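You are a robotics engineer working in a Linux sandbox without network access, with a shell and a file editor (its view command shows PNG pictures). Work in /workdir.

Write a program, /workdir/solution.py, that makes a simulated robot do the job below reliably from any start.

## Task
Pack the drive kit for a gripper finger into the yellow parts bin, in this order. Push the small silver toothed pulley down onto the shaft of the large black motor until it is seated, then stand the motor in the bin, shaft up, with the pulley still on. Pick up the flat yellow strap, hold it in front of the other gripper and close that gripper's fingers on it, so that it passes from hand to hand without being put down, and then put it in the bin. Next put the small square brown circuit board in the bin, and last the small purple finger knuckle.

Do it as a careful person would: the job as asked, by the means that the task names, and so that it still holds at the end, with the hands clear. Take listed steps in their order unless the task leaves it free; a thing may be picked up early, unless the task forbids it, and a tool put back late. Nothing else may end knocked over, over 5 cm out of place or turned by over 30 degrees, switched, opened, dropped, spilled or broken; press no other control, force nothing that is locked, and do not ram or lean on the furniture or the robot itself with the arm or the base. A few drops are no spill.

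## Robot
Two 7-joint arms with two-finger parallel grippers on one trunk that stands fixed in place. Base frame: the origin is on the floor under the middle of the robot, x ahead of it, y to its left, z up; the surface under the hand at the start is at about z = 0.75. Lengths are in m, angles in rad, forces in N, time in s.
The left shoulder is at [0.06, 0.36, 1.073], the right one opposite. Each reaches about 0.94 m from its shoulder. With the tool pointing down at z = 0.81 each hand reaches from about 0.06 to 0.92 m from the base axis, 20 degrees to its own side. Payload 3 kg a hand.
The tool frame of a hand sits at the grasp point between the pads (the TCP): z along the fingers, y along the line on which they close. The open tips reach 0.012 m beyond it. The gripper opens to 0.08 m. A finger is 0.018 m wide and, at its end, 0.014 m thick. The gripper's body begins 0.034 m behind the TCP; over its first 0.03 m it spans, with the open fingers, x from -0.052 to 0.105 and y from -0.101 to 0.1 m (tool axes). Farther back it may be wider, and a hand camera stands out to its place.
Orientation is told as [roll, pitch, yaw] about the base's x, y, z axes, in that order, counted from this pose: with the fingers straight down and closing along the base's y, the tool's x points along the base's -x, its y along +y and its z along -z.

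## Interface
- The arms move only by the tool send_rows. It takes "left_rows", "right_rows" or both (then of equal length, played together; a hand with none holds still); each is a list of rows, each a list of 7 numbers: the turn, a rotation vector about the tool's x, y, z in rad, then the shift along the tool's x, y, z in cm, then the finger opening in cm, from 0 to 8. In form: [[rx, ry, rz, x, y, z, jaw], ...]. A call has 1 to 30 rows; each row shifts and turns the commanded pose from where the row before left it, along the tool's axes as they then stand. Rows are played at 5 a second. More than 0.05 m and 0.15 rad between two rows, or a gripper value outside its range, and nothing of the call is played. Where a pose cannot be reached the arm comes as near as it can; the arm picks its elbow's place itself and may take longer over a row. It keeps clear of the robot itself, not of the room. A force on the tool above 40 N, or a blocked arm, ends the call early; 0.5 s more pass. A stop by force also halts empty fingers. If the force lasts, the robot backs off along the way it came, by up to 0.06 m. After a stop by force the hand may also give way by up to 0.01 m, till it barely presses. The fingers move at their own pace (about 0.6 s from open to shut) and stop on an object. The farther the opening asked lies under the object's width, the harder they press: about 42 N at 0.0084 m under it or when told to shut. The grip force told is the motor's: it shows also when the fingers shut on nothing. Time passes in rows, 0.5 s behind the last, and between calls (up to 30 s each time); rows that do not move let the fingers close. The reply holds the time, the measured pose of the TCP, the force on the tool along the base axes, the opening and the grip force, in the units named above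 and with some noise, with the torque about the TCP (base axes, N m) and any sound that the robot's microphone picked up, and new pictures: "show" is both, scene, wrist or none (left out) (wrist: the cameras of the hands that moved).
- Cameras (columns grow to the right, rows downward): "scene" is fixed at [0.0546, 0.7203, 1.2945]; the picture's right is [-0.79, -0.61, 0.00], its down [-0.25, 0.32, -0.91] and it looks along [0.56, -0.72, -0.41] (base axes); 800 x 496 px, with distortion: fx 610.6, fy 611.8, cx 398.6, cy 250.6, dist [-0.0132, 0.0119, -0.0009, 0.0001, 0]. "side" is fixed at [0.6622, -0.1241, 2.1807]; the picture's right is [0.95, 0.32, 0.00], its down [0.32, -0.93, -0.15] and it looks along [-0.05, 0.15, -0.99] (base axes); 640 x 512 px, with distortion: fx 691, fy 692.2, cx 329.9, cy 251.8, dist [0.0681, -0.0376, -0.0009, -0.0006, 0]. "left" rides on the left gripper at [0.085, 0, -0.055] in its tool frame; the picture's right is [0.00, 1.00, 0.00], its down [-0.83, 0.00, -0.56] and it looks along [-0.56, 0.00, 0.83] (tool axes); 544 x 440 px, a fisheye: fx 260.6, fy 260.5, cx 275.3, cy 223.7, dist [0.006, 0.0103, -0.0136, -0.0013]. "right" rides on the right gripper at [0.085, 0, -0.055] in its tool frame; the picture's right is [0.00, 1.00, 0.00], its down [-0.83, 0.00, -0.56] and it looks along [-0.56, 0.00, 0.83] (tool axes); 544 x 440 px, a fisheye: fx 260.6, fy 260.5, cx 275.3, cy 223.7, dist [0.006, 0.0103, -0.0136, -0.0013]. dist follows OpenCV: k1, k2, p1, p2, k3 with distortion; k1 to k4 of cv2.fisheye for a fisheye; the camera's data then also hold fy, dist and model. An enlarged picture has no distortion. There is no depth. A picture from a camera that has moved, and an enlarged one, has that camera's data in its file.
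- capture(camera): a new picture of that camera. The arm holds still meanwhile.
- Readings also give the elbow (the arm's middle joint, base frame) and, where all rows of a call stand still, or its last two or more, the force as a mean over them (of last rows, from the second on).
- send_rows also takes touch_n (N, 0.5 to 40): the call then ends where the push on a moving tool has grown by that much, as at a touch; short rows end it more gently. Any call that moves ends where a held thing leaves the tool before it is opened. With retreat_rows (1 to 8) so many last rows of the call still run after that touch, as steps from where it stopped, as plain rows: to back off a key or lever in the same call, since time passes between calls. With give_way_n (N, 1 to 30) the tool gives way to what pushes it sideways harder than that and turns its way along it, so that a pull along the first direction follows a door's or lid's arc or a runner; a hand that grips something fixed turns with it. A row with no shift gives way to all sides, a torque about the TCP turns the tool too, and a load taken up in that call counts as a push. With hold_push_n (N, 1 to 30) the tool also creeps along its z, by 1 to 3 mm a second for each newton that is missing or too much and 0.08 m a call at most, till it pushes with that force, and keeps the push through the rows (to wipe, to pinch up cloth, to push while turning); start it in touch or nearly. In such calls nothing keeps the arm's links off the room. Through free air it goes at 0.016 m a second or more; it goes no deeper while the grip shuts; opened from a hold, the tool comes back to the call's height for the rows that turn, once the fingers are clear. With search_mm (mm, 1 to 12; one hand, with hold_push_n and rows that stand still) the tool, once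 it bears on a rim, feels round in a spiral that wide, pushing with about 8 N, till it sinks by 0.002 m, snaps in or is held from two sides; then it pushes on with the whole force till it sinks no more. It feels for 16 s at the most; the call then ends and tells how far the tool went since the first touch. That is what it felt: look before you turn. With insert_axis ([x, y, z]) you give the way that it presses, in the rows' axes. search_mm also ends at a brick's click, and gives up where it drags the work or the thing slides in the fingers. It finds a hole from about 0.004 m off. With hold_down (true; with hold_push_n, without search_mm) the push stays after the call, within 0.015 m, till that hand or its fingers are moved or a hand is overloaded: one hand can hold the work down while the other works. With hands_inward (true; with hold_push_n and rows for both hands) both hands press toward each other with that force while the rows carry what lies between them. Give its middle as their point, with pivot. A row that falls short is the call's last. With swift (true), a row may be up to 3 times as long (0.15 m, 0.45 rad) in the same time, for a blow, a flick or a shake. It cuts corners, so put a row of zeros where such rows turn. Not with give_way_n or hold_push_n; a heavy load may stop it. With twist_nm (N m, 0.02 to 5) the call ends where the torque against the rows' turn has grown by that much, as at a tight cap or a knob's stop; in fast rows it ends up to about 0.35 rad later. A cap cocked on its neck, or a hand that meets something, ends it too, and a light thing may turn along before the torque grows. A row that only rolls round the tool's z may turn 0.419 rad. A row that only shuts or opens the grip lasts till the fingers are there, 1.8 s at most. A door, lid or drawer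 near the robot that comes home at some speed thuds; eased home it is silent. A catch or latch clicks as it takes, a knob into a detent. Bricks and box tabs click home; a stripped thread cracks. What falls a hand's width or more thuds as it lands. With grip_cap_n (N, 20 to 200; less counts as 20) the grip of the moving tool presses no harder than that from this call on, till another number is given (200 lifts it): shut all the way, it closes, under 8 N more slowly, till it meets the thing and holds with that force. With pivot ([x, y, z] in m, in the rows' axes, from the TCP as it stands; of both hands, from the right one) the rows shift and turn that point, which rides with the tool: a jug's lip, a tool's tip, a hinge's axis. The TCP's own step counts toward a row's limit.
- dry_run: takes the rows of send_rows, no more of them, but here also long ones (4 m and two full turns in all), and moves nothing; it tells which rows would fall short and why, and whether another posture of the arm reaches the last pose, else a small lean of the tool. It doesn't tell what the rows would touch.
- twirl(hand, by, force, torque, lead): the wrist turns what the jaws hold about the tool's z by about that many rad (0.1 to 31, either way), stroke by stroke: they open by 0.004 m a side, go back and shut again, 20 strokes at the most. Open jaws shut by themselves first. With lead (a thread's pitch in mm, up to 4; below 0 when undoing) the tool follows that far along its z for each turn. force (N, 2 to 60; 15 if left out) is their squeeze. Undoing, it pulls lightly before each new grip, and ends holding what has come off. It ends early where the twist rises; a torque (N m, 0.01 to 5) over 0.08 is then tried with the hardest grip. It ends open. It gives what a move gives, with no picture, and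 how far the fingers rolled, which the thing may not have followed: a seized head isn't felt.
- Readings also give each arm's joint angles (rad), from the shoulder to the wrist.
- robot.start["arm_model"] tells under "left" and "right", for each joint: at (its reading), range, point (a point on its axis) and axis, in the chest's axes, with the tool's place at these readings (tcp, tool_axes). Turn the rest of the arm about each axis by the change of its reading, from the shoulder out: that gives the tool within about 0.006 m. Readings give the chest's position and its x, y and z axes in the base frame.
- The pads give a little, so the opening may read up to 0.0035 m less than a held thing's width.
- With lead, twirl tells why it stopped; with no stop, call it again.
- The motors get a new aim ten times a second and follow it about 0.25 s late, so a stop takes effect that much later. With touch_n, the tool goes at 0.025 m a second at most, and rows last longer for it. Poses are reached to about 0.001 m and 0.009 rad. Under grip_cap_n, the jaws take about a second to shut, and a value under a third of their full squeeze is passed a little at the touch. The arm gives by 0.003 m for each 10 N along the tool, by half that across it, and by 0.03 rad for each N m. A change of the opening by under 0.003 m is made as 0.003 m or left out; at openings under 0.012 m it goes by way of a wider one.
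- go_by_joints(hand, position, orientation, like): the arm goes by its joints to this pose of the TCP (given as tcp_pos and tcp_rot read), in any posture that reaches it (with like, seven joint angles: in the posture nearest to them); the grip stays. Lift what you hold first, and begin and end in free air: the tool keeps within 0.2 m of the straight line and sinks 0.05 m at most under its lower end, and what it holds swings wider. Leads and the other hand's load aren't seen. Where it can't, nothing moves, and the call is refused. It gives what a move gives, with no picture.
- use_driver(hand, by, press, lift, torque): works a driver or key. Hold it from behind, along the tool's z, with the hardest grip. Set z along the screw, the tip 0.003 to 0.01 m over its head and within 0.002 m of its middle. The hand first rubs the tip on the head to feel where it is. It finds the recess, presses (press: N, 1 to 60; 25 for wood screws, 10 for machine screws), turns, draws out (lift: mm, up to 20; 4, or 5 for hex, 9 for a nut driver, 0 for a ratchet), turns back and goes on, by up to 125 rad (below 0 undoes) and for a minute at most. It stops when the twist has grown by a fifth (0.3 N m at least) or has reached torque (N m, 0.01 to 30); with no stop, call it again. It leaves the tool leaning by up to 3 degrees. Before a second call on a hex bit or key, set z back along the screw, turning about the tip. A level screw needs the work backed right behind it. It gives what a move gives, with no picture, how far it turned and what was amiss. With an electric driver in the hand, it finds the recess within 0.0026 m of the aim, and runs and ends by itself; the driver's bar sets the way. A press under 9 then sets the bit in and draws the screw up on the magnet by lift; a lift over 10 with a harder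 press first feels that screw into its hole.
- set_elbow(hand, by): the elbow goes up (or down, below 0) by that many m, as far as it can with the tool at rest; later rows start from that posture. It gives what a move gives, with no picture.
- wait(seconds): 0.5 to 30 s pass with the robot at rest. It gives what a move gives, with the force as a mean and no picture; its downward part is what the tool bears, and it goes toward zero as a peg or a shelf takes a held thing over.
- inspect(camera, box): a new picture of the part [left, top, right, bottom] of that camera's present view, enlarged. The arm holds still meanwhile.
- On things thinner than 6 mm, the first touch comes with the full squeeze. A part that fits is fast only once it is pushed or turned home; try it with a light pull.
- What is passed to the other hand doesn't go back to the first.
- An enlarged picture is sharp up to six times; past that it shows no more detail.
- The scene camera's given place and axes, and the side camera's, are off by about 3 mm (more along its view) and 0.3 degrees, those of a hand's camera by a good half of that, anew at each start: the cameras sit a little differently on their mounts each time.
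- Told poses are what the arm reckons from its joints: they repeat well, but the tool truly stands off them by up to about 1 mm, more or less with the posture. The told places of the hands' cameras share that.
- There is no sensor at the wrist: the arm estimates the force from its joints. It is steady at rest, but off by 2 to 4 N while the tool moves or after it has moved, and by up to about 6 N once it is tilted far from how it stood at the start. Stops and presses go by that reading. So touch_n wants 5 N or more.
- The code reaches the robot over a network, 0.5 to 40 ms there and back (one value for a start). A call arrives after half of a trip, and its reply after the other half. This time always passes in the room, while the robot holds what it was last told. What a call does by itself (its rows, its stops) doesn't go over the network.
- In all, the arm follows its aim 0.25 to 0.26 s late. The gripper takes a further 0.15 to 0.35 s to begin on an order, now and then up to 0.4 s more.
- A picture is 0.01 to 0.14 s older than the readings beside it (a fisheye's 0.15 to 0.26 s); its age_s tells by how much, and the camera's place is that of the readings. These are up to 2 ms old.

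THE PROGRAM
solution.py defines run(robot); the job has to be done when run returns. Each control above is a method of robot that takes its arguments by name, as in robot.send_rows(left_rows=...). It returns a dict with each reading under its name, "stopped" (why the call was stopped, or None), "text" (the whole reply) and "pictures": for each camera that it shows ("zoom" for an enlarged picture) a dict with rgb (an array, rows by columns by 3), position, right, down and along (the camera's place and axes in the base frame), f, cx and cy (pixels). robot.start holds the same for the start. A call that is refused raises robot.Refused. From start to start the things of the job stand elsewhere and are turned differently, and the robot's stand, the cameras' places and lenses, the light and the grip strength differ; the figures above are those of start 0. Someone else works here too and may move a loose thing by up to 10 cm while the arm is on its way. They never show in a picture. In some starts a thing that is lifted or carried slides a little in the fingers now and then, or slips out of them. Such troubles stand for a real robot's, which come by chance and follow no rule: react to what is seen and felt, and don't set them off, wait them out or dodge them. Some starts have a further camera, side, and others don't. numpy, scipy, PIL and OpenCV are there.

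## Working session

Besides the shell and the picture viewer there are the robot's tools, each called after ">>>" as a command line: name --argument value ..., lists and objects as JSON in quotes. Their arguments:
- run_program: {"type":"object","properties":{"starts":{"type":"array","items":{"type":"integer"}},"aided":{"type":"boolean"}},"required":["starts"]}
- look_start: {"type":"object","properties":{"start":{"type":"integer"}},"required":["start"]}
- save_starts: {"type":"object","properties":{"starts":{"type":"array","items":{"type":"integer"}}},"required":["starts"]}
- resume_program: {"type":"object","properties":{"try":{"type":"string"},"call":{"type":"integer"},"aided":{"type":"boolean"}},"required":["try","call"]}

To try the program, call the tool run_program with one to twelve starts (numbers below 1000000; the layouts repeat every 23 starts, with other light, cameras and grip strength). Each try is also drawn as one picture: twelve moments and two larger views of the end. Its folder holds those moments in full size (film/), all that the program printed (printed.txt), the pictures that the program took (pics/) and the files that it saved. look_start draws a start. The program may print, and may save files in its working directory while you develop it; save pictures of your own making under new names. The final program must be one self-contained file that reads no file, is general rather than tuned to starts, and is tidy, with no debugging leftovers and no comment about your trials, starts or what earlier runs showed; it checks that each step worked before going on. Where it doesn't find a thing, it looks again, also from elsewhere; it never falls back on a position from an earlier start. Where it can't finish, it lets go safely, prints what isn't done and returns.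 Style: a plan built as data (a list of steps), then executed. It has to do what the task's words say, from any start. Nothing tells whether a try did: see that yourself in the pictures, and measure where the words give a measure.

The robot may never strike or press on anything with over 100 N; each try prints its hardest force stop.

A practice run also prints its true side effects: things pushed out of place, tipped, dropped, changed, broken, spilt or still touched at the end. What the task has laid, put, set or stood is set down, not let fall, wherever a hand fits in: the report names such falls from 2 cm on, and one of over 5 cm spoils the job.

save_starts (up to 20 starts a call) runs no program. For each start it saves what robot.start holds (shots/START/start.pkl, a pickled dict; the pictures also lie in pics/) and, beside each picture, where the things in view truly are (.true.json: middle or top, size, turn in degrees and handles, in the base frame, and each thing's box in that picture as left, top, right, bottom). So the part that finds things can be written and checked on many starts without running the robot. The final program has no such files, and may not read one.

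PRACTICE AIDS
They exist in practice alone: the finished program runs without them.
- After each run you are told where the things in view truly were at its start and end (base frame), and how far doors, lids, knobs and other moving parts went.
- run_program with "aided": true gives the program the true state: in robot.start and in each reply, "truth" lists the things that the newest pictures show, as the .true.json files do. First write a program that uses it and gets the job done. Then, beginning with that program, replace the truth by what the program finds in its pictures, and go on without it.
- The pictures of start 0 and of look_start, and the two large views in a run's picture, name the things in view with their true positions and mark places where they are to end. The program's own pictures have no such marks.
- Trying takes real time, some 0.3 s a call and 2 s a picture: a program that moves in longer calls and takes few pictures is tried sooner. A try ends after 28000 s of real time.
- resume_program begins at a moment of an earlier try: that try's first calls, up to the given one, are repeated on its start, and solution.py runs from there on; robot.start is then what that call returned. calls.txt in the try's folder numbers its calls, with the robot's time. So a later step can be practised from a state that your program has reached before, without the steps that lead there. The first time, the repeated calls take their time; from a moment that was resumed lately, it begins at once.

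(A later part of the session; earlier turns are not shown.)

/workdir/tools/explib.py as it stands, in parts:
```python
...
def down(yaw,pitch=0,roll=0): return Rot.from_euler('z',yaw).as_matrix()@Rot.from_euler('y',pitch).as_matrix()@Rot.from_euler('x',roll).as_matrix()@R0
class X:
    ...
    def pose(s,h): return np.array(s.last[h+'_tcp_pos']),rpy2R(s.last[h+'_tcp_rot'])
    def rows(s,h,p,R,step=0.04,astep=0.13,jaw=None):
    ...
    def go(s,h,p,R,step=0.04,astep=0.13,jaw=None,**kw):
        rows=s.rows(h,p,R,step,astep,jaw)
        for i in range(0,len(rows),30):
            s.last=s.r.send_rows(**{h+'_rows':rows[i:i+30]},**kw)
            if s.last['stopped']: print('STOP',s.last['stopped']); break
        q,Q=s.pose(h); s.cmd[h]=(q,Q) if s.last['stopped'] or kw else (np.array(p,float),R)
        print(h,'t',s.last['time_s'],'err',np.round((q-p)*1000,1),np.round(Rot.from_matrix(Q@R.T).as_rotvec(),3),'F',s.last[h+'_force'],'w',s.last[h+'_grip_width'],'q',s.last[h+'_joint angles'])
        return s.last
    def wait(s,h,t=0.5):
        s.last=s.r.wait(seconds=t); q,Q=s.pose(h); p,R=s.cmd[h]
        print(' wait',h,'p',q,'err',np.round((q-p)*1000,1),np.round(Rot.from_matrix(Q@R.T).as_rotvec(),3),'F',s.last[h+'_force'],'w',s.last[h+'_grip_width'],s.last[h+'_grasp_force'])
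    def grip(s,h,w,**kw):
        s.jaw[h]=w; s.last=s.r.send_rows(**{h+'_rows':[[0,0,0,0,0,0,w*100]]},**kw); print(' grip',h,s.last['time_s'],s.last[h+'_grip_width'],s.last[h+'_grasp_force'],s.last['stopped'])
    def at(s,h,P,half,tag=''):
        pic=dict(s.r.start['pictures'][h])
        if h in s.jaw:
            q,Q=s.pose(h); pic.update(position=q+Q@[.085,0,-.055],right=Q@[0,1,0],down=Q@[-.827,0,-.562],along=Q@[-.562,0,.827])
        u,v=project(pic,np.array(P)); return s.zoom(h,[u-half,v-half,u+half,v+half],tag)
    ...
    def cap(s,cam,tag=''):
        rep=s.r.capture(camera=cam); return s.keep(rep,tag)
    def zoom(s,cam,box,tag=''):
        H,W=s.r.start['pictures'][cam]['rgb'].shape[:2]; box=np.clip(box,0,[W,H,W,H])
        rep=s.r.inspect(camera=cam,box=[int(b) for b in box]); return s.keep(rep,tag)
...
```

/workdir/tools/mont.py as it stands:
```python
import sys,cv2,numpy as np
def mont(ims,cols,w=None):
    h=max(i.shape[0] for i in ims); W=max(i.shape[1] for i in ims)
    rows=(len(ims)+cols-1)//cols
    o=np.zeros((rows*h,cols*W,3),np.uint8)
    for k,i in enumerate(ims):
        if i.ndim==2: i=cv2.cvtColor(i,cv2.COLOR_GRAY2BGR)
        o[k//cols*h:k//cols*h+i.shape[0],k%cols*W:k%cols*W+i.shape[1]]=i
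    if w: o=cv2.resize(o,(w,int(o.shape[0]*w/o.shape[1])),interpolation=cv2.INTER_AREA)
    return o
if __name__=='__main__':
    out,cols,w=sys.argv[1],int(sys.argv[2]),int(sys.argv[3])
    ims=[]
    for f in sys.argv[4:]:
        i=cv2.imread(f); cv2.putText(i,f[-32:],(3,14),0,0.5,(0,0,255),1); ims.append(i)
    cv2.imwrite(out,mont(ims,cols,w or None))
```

View /workdir/v/a.png

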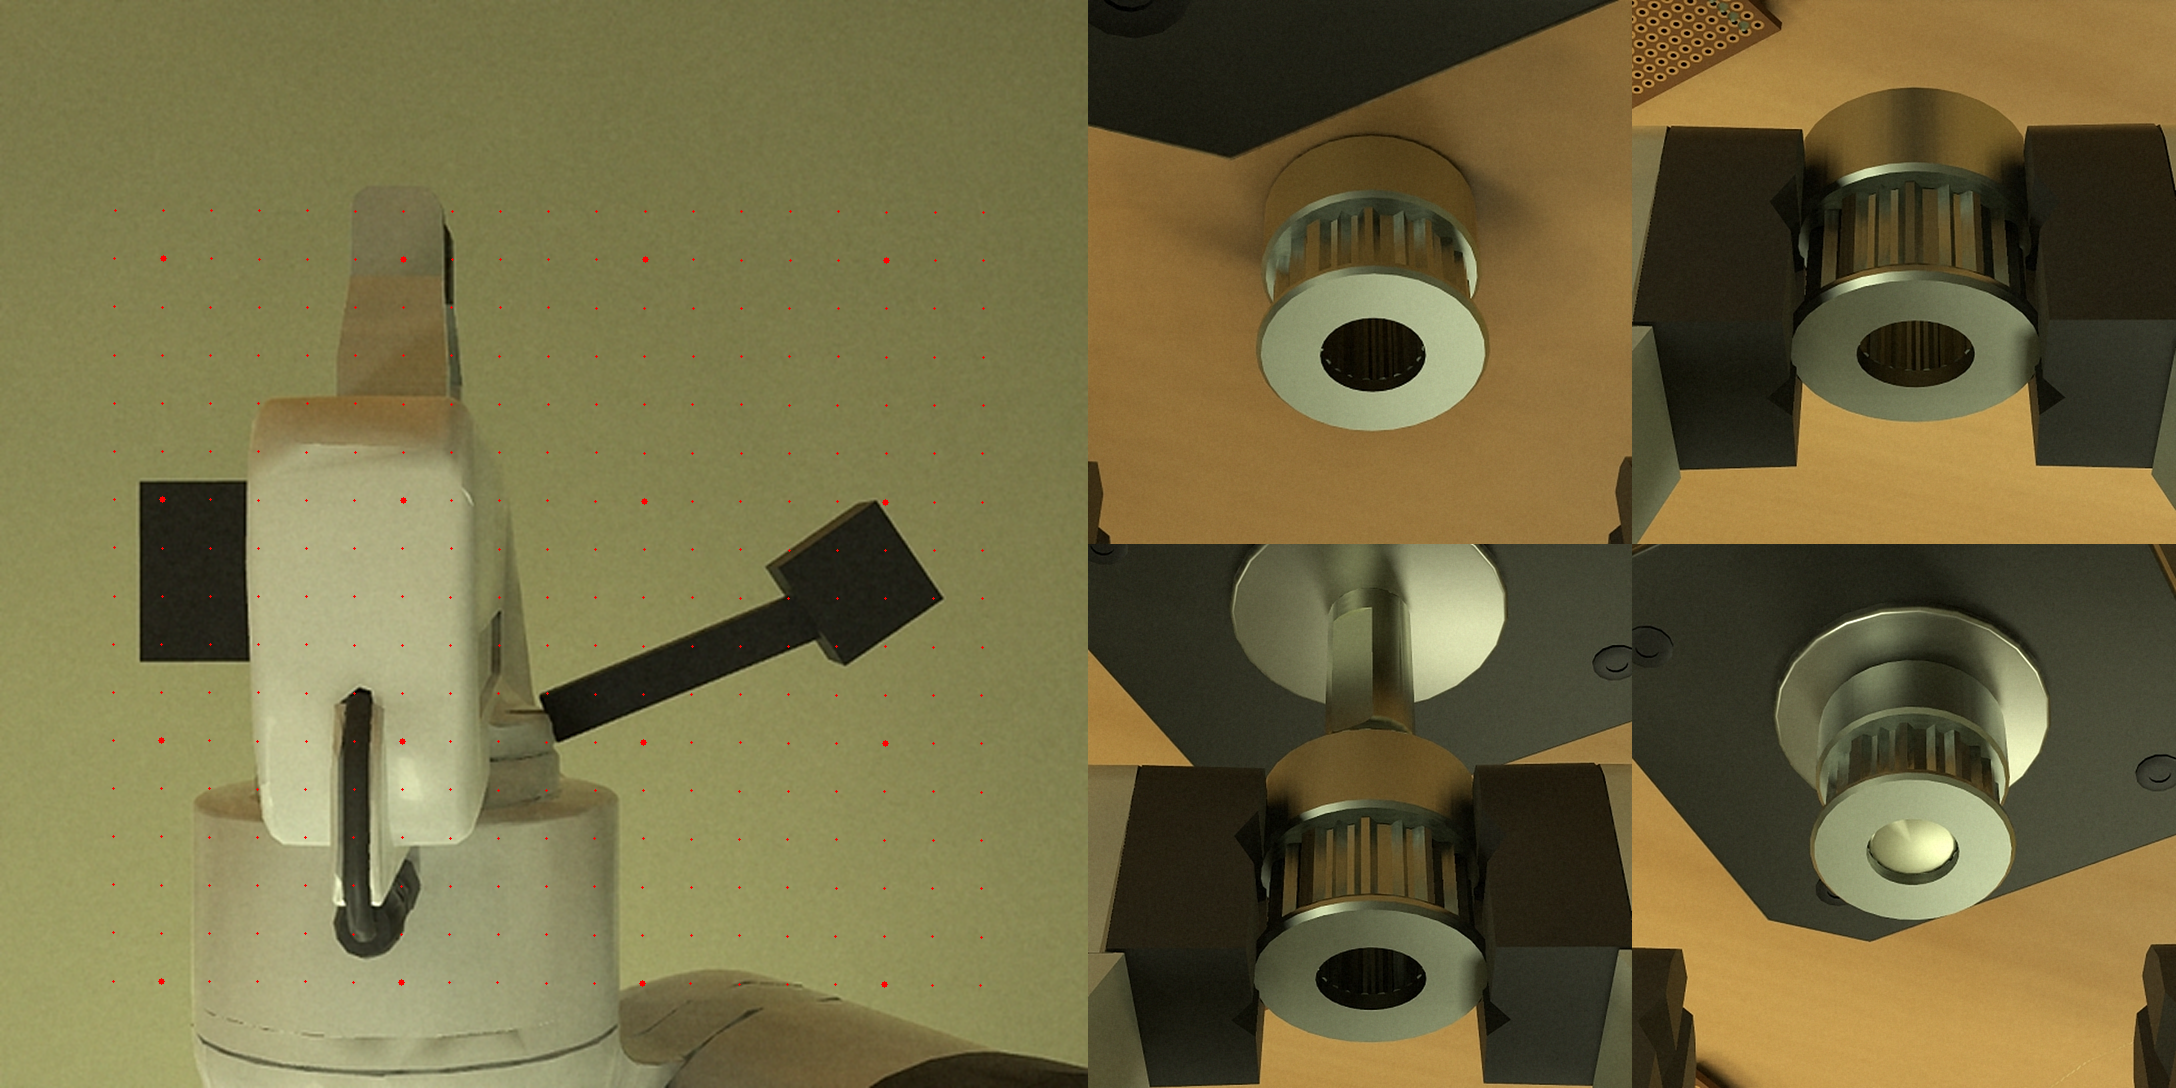

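```bash
cd /workdir; cat >> tools/explib.py <<'E'
def tr(rep,*names):
    for t in rep.get('truth',[]):
        if any(n==t['name'].split()[-1] for n in names): print('   T',t['name'][-8:],[v for k,v in t.items() if k in('centre','yaw','tilt','foot_top_z')])
E
cat > solution.py <<'E'
import sys; sys.path.insert(0,'/workdir/tools')
from explib import *
d=np.radians
def run(robot):
    x=X(robot)
    x.go('right',[0.5,-0.2,0.95],down(0));x.go('right',[0.4,-0.4,1.05],down(0))
    B=np.array([0.645,0.244,0.75]);Rb=Rot.from_euler('z',d(31)).as_matrix()
    m=np.array([0.556,-0.133,0.798]); R=down(d(-40))
    x.go('left',m+[0,0,0.2],R,jaw=0.08); x.go('left',m+[0,0,0.06],R); x.cap('left','m')
    x.go('left',m,R,step=0.015); x.grip('left',0); x.go('left',m+[0,0,0.02],R,step=0.01); x.wait('left',1)
    x.go('left',m+[0,0,0.14],R,step=0.02); tr(x.cap('left','mheld'),'motor')
    t=B+Rb@[-0.025,-0.014,0.052]; R=down(d(31))
    x.go('left',t+[0,0,0.135],R,step=0.025); tr(x.cap('left','mover'),'motor')
    x.go('left',t+[0,0,0.006],R,step=0.012); x.go('left',t+[0,0,-0.004],R,step=0.0015,touch_n=5); x.wait('left'); tr(x.cap('left','min'),'motor','bin')
    x.grip('left',0.07); tr(x.cap('side','min'),'motor','bin')
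    x.go('left',t+[0,0,0.16],R,step=0.02); x.cmd['left']=x.pose('left');tr(x.cap('left','mout'),'motor','bin')
    s=np.array([0.596,-0.025,0.7625])+0.036*np.array([np.cos(d(8)),np.sin(d(8)),0]); R=down(d(8))
    x.go('left',[0.5,0.3,1.1],down(0),jaw=0.04)
    x.go('right',s+[0,0,0.15],R,jaw=0.035); x.go('right',s+[0,0,0.005],R,step=0.02); x.go('right',s,R,step=0.002); x.grip('right',0)
    x.go('right',s+[0,0,0.1],R,step=0.02); tr(x.cap('right','sheld'),'strap')
    H=np.array([0.56,0,1.05]); Rg=down(0,0,d(90)); Rr=down(0,0,d(-90))
    x.go('right',H,Rg); pr=H+Rg@[0.072,0,0.0105]-Rr@[0,0,0.008]
    x.go('left',pr-Rr@[0,0,0.06],Rr); x.cap('left','ho'); x.cap('right','ho')
    x.go('left',pr,Rr,step=0.015); x.grip('left',0); x.wait('right'); x.cap('left','ho'); x.cap('right','ho'); x.cap('side','ho')
    x.grip('right',0.04); x.go('right',H-Rg@[0,0,0.08],Rg); tr(x.cap('left','got'),'strap')
    x.go('right',[0.4,-0.35,1.1],down(0))
    t=B+Rb@[0.043,-0.06,0.042]; R=down(d(31-180),d(10),d(-10)); print(R@[0,1,0],Rb@[0,1,0])
    x.go('left',[0.55,0.15,1.05],down(d(-60))); x.go('left',t+[0,0,0.15],R); x.cap('left','sover')
    x.go('left',t,R,step=0.012,touch_n=6); tr(x.cap('left','sin'),'strap','bin'); x.cap('scene','sin')
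    x.grip('left',0.026); tr(x.cap('left','srel'),'strap','bin')
    x.go('left',t+[0,0,0.16],R,step=0.02); x.cmd['left']=x.pose('left');tr(x.cap('left','sout'),'motor','bin','strap')
E
```

```text
(no output)
```

>>> resume_program --try "006_start4" --call 36 --aided true

```text
start 4: the program ran to its end; ended at 114 s after 52 calls; force stops 1, the hardest at 40 N; side effects: none; picture: runs/007_start4/film.png
truly, at the start (base frame, m): large stepper motor shaft middle [0.556, -0.133, 0.809], turned to -0.0 degrees (shut 0.0, open 360.0); large stepper motor middle [0.553, -0.136, 0.775], turned -130.0 degrees; spares bin top [0.645, 0.244, 0.754], turned 31.0 degrees; yellow motor strap middle [0.596, -0.025, 0.752], turned 8.0 degrees; parts bin middle [0.645, 0.244, 0.812], turned 31.0 degrees; brown prototype board middle [0.71, -0.117, 0.752], turned -122.0 degrees; small purple finger knuckle middle [0.442, 0.053, 0.756], turned -135.0 degrees; boom signal wire middle [0.685, -0.333, 0.98]; boom servo wire middle [0.697, -0.338, 0.966]; boom forearm middle [0.667, -0.408, 1.056], turned to 0.0 degrees (shut 0.0, open 25.0); camera head middle [0.793, -0.263, 1.034], turned to 0.0 degrees (shut 0.0, open 40.0); boom video cable middle [0.731, -0.344, 0.98]; camera head lead middle [0.776, -0.312, 1.01]; lens focus ring middle [0.822, -0.227, 1.041], turned to 0.0 degrees (shut 0.0, open 120.0); boom upper link middle [0.662, -0.439, 0.987], turned to -0.0 degrees (shut 0.0, open 20.0); press lever middle [0.766, 0.53, 1.031], turned to -0.0 degrees (shut 0.0, open 125.0)
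truly, at the end (base frame, m): large stepper motor middle [0.635, 0.218, 0.779], turned -59.0 degrees; spares bin top [0.645, 0.244, 0.754], turned 31.0 degrees; yellow motor strap middle [0.681, 0.201, 0.756], turned -141.0 degrees; parts bin middle [0.645, 0.244, 0.812], turned 31.0 degrees; brown prototype board middle [0.71, -0.117, 0.752], turned -122.0 degrees; small purple finger knuckle middle [0.442, 0.053, 0.756], turned -135.0 degrees; toothed pulley middle [0.633, 0.222, 0.814], turned 165.0 degrees; boom forearm middle [0.667, -0.408, 1.056], turned to 0.0 degrees (shut 0.0, open 25.0); mug middle [0.92, 0.363, 0.797], turned 60.0 degrees; boom upper link middle [0.662, -0.439, 0.987], turned to -0.0 degrees (shut 0.0, open 20.0); boom signal wire middle [0.685, -0.333, 0.98]; press ram middle [0.84, 0.49, 0.903], slid to 0.0 (shut 0.0, open 0.034); boom servo wire middle [0.697, -0.338, 0.966]; parts scale middle [0.975, 0.163, 0.759], turned 90.0 degrees; press lever middle [0.766, 0.53, 1.031], turned to -0.0 degrees (shut 0.0, open 125.0); black cable clip middle [0.484, 0.049, 0.755], turned 63.0 degrees
truly, parts that move: large stepper motor shaft turns from 0 (shut) to 360 (open) degrees: -0 at the start, -0 to 0.8 on the way, 0.8 at the end; boom forearm turns from 0 (shut) to 25 (open) degrees: 0 at the start, 0 to 0 on the way, 0 at the end; camera head turns from 0 (shut) to 40 (open) degrees: 0 at the start, 0 to 0 on the way, 0 at the end; lens focus ring turns from 0 (shut) to 120 (open) degrees: 0 at the start, 0 to 0 on the way, 0 at the end; boom upper link turns from 0 (shut) to 20 (open) degrees: -0 at the start, -0 to -0 on the way, -0 at the end; press lever turns from 0 (shut) to 125 (open) degrees: -0 at the start, -0 to -0 on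 the way, -0 at the end; boom turntable turns from 0 (shut) to 20 (open) degrees: -0 at the start, -0 to -0 on the way, -0 at the end; press ram slides from 0 (shut) to 34 (open) mm: 0 at the start, 0 to 0 on the way, 0 at the end
 grip right 81.4 0.0167 42.4 None
right t 82.9 err [-0.6  0.1 -1.5] [-0.001  0.007  0.005] F [0.4, -0.2, -1.5] w 0.0167 q [0.396, 0.62, 0.159, 1.747, -0.126, 0.791, 0.469]
   T or strap [[0.596, -0.025, 0.851], 8.0, 0, [0.849, 0.853]]
right t 86.1 err [-0.3 -0.2  0.1] [0.    0.    0.007] F [2.1, 1.5, -1.4] w 0.0167 q [-0.686, 0.525, 1.124, 2.171, 1.562, 0.981, -0.935]
left t 89.2 err [ 0.4 -0.5 -0.4] [-0.005 -0.007 -0.002] F [4.1, 2.4, 2.1] w 0.0398 q [0.517, 0.044, -0.325, 2.48, 1.738, 1.477, -0.965]
left t 90.5 err [-0.2  0.1 -0.7] [-0.003 -0.005 -0.003] F [5.1, 1.9, 1.9] w 0.0398 q [0.581, 0.082, -0.244, 2.428, 1.857, 1.393, -0.965]
 grip left 91.6 0.0167 41.7 None
 wait right p [ 5.5990e-01 -6.0000e-04  1.0496e+00] err [-0.1 -0.6 -0.4] [-0.004 -0.     0.007] F [1.7, 1.2, -0.6] w 0.0167 41.7
 grip right 93.8 0.0398 0.0 None
right t 94.7 err [ 0.1 -0.5 -0.6] [-0.004 -0.     0.004] F [1.7, 1.8, 0.4] w 0.0398 q [-0.89, 0.445, 1.134, 2.251, 1.468, 1.133, -0.899]
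   T or strap [[0.524, 0.01, 1.05], 0.0, 90, [1.04, 1.059]]
right t 97.8 err [ 1.6 -2.2 -0.5] [0.002 0.003 0.009] F [2.5, 1.6, 1.5] w 0.0398 q [-1.049, -1.068, 0.824, 2.564, 0.702, 1.497, -0.644]
[ 0.53306025 -0.82861471 -0.17101007] [-0.51503807  0.8571673   0.        ]
left t 101.3 err [-0.1 -0.5  0.3] [ 0.003 -0.002  0.003] F [0.3, 0.3, -0.7] w 0.0167 q [0.604, -0.023, -0.195, 2.15, -0.01, 1.011, -0.63]
left t 104.2 err [-0.6 -0.1  0.6] [-0.001 -0.001 -0.002] F [-1.2, -1.1, -0.3] w 0.0167 q [0.424, 0.51, -0.176, 1.709, -0.195, 0.946, -2.201]
STOP stopped in row 13 (left hand): the force on the tool passed its limit at 40 N (the readings are from after the stop); the commanded pose is now the measured one
left t 110.8 err [ 0.9 -0.   4.5] [-0.002  0.001  0.001] F [-0.9, -1.0, -0.5] w 0.0167 q [0.415, 0.763, -0.176, 1.702, -0.19, 0.705, -2.15]
   T ares bin [31.0]
   T or strap [[0.683, 0.198, 0.782], -149.0, 166, [0.77, 0.793]]
   T arts bin [[0.645, 0.244, 0.813], 31.0, 0, [0.75, 0.875]]
 grip left 112.0 0.0257 0.1 None
   T or strap [[0.681, 0.201, 0.756], -141.0, 180, [0.754, 0.758]]
   T arts bin [[0.645, 0.244, 0.812], 31.0, 0, [0.75, 0.875]]
left t 114.1 err [-0.3  0.4  0.3] [-0.002 -0.    -0.001] F [-1.4, -1.7, -1.2] w 0.0257 q [0.407, 0.494, -0.155, 1.703, -0.208, 0.967, -2.196]
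   T er motor [[0.635, 0.218, 0.779], -59.0, 0, [0.754, 0.805]]
   T ares bin [31.0]
   T or strap [[0.681, 0.201, 0.756], -141.0, 180, [0.754, 0.758]]
   T arts bin [[0.645, 0.244, 0.812], 31.0, 0, [0.75, 0.875]]
```

```bash
cd /workdir; head -28 runs/007_start4/printed.txt | cut -c1-200; python3 - <<'E'
import sys; sys.path.insert(0,'/workdir/tools')
from explib import *; from mont import mont
L=pickle.load(open('runs/007_start4/log.pkl','rb'))
ims=[]
for t,r in L:
    c,p=list(r['pictures'].items())[0]; im=cv2.resize(p['rgb'][...,::-1],(544,440)); cv2.putText(im,t+' '+c,(3,14),0,0.5,(0,0,255),1); ims.append(im)
print([t for t,r in L])
cv2.imwrite('v/a.png',mont([ims[i] for i in (1,2,3,6,7,9,10,11,14,15,16,17)],4,1900))
E
```

```text
right t 44.3 err [ 0.4  0.4 -0.2] [0.002 0.002 0.004] F [1.2, 1.2, 0.0] w 0.0346 q [0.227, -0.051, 0.122, 2.478, 0.012, 0.716, 0.337]
right t 46.2 err [ 2.  -0.9 -0.6] [0.004 0.002 0.006] F [0.2, 0.8, -0.7] w 0.0346 q [0.019, -0.628, -0.134, 2.717, -0.087, 1.051, -0.051]
left t 50.0 err [-0.7  1.4 -1.5] [ 0.006 -0.     0.   ] F [-0.8, -0.7, -0.3] w 0.0799 q [0.515, 0.553, 0.339, 1.508, -0.201, 1.119, 0.197]
left t 51.5 err [-0.6  2.4 -1.8] [ 0.006 -0.     0.   ] F [0.9, -0.1, -0.3] w 0.0799 q [0.541, 0.737, 0.29, 1.583, -0.262, 0.866, 0.232]
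left t 53.8 err [-1.   2.3 -1.6] [ 0.006 -0.     0.   ] F [-0.4, -0.4, -0.4] w 0.0799 q [0.562, 0.845, 0.262, 1.562, -0.286, 0.778, 0.248]
 grip left 55.4 0.0569 42.0 None
left t 56.5 err [-0.5  2.2 -2.3] [0.007 0.001 0.   ] F [0.2, -1.0, -8.1] w 0.0569 q [0.555, 0.808, 0.271, 1.571, -0.278, 0.808, 0.241]
 wait left p [ 0.5556 -0.131   0.8161] err [-0.4  2.  -1.9] [0.007 0.001 0.   ] F [0.2, -0.9, -7.4] w 0.0569 41.9
left t 59.7 err [-1.5  1.5 -2.2] [0.007 0.001 0.   ] F [0.6, -0.5, -8.4] w 0.0569 q [0.529, 0.618, 0.312, 1.562, -0.22, 1.002, 0.209]
   T er motor [[0.553, -0.137, 0.915], -130.0, 0, [0.889, 0.94]]
left t 63.2 err [-0.2  0.7 -0.2] [0.003 0.004 0.002] F [-0.3, -1.5, -7.9] w 0.0569 q [0.232, 0.284, 0.009, 2.058, -0.009, 0.803, 0.789]
   T er motor [[0.635, 0.217, 0.916], -59.0, 0, [0.89, 0.941]]
left t 66.0 err [-0.5  1.6 -0.5] [ 0.006  0.004 -0.002] F [0.5, -1.0, -6.7] w 0.0569 q [0.236, 0.536, 0.005, 2.068, -0.012, 0.541, 0.791]
STOP stopped in row 7 (left hand): the force on the tool changed by as much as was asked; the commanded pose now lies on the row's line, as far along as the tool got
left t 68.2 err [-0.2  1.9  2.3] [ 0.004  0.003 -0.002] F [0.8, -1.1, -6.7] w 0.0569 q [0.234, 0.553, 0.005, 2.063, -0.012, 0.531, 0.789]
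 wait left p [0.6307 0.221  0.8004] err [0.1 0.  0.1] [0. 0. 0.] F [0.4, -1.1, -6.3] w 0.0569 41.8
   T er motor [[0.635, 0.218, 0.779], -59.0, 0, [0.754, 0.805]]
   T ares bin [31.0]
   T arts bin [[0.645, 0.244, 0.813], 31.0, 0, [0.75, 0.875]]
 grip left 70.1 0.0698 0.0 None
   T er motor [[0.635, 0.218, 0.779], -59.0, 0, [0.754, 0.805]]
   T ares bin [31.0]
   T arts bin [[0.645, 0.244, 0.813], 31.0, 0, [0.75, 0.875]]
left t 72.5 err [-0.8 -0.1  0.6] [ 0.003 -0.002 -0.002] F [0.7, 0.4, -0.9] w 0.0698 q [0.237, 0.241, 0.007, 2.047, -0.007, 0.852, 0.787]
   T er motor [[0.635, 0.218, 0.779], -59.0, 0, [0.754, 0.805]]
   T ares bin [31.0]
   T arts bin [[0.645, 0.244, 0.813], 31.0, 0, [0.75, 0.875]]
left t 74.2 err [-0.9  0.  -1.4] [-0.002 -0.009 -0.   ] F [-0.1, 0.0, -1.4] w 0.0398 q [0.187, -0.342, -0.047, 2.365, -0.017, 1.11, 0.148]
['m', 'mheld', 'mover', 'min', 'min', 'mout', 'sheld', 'ho', 'ho', 'ho', 'ho', 'ho', 'got', 'sover', 'sin', 'sin', 'srel', 'sout']
```

View /workdir/v/a.png

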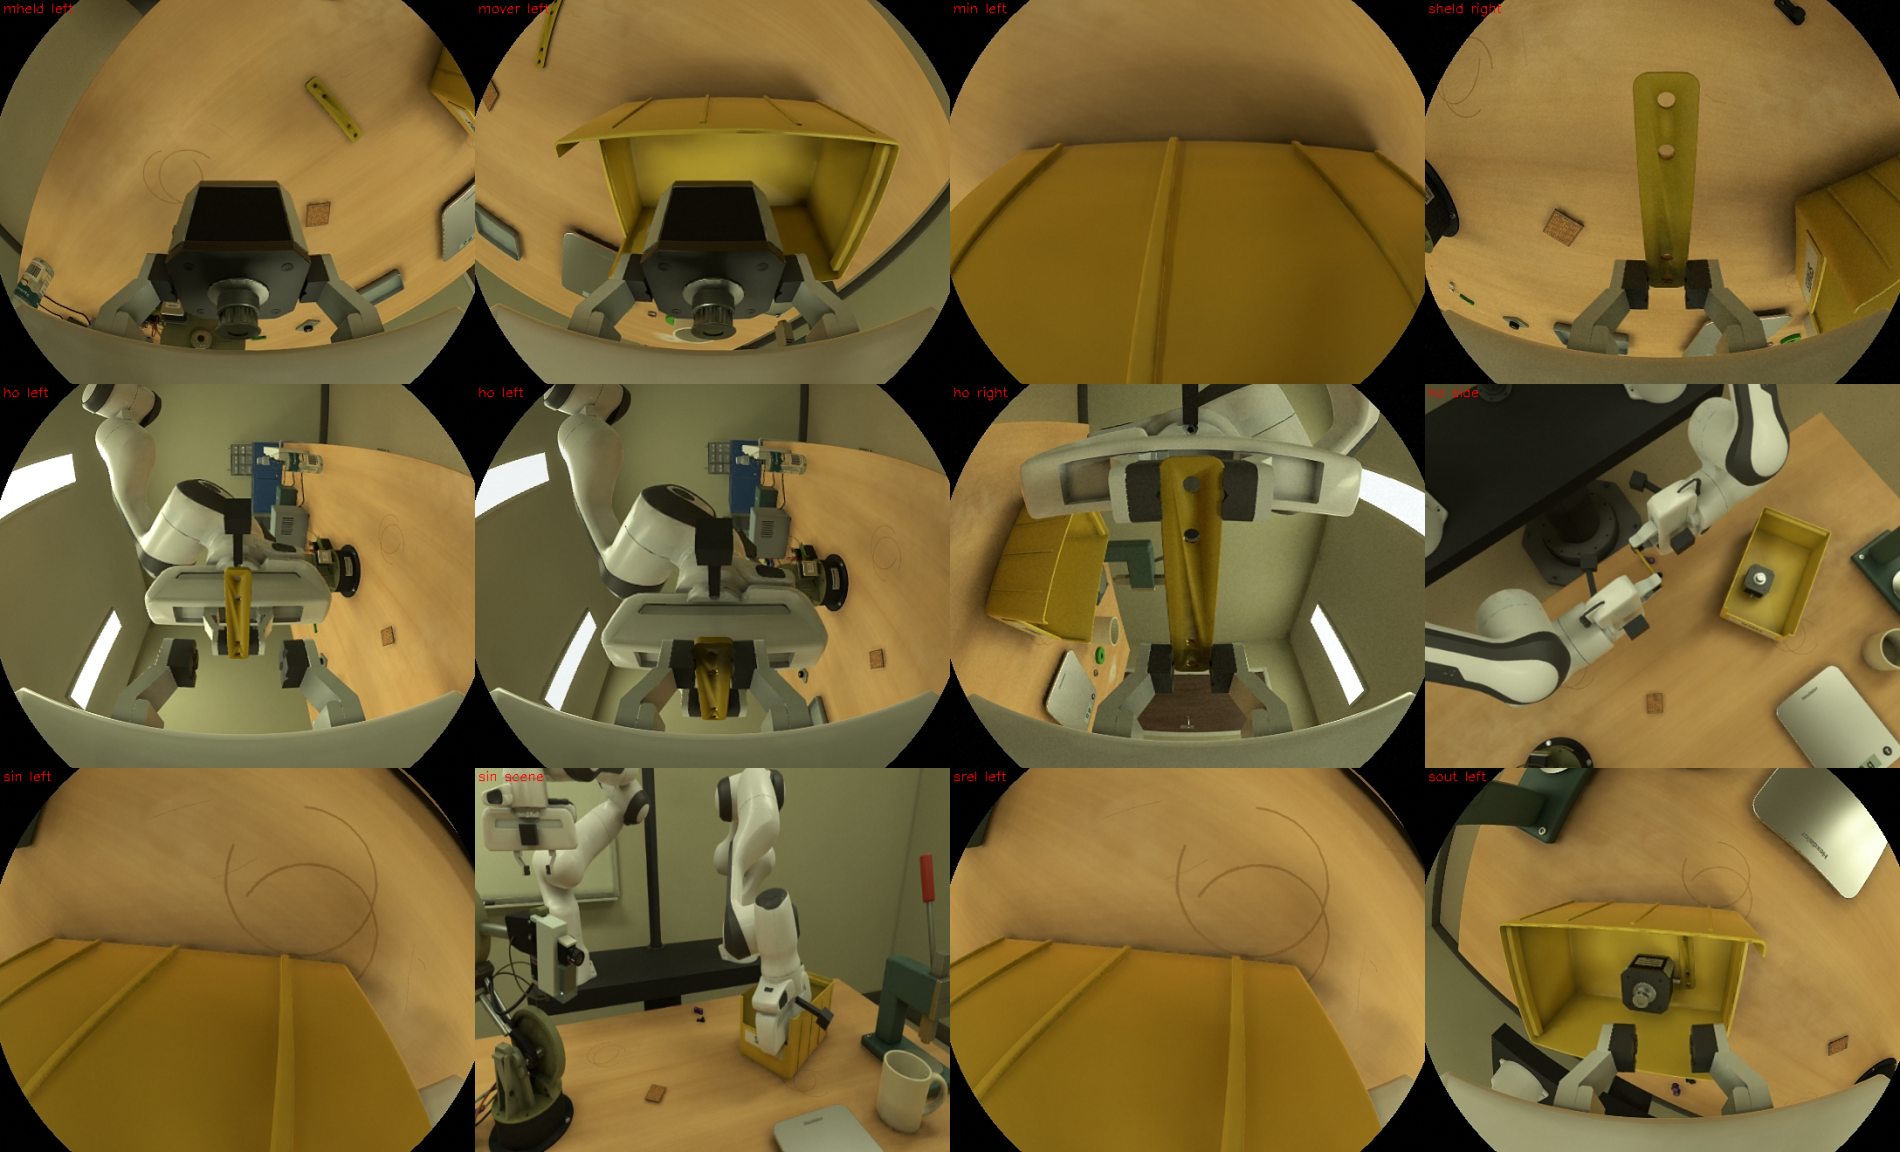

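```bash
cd /workdir
cat > solution.py <<'E'
import sys; sys.path.insert(0,'/workdir/tools')
from explib import *
d=np.radians
def run(robot):
    x=X(robot)
    def both(goal):
        rr={h:x.rows(h,*goal[h]) for h in goal}; n=max(len(r) for r in rr.values())+2
        for h in rr: rr[h]+= [[0]*6+[8]]*(n-len(rr[h])); x.cmd[h]=(np.array(goal[h][0],float),goal[h][1])
        x.last=robot.send_rows(**{h+'_rows':rr[h] for h in rr})
        print(x.last['stopped'],[np.round(np.linalg.norm(x.pose(h)[0]-goal[h][0])*1000) for h in goal],x.last['right_joint angles'])
    for h in('left','right'): x.cap(h,'start')
    both({h:([*x.pose(h)[0][:2],1.26],down(0)) for h in('left','right')})
    for px,py,pz,yaw in [(.36,.2,1.28,0),(.45,.6,1.28,0),(.64,.42,1.28,45),(.66,.18,1.26,100),(.66,.17,1.26,180),(.5,.2,1.3,90),(.56,.17,1.22,0)]:
        both({h:([px,s*py,pz],down(-s*d(yaw))) for h,s in(('left',1),('right',-1))})
        for h in('left','right'): x.cap(h,'survey')
    x.zoom('right',[250,100,400,230],'pulley')
E
```

```text
(no output)
```

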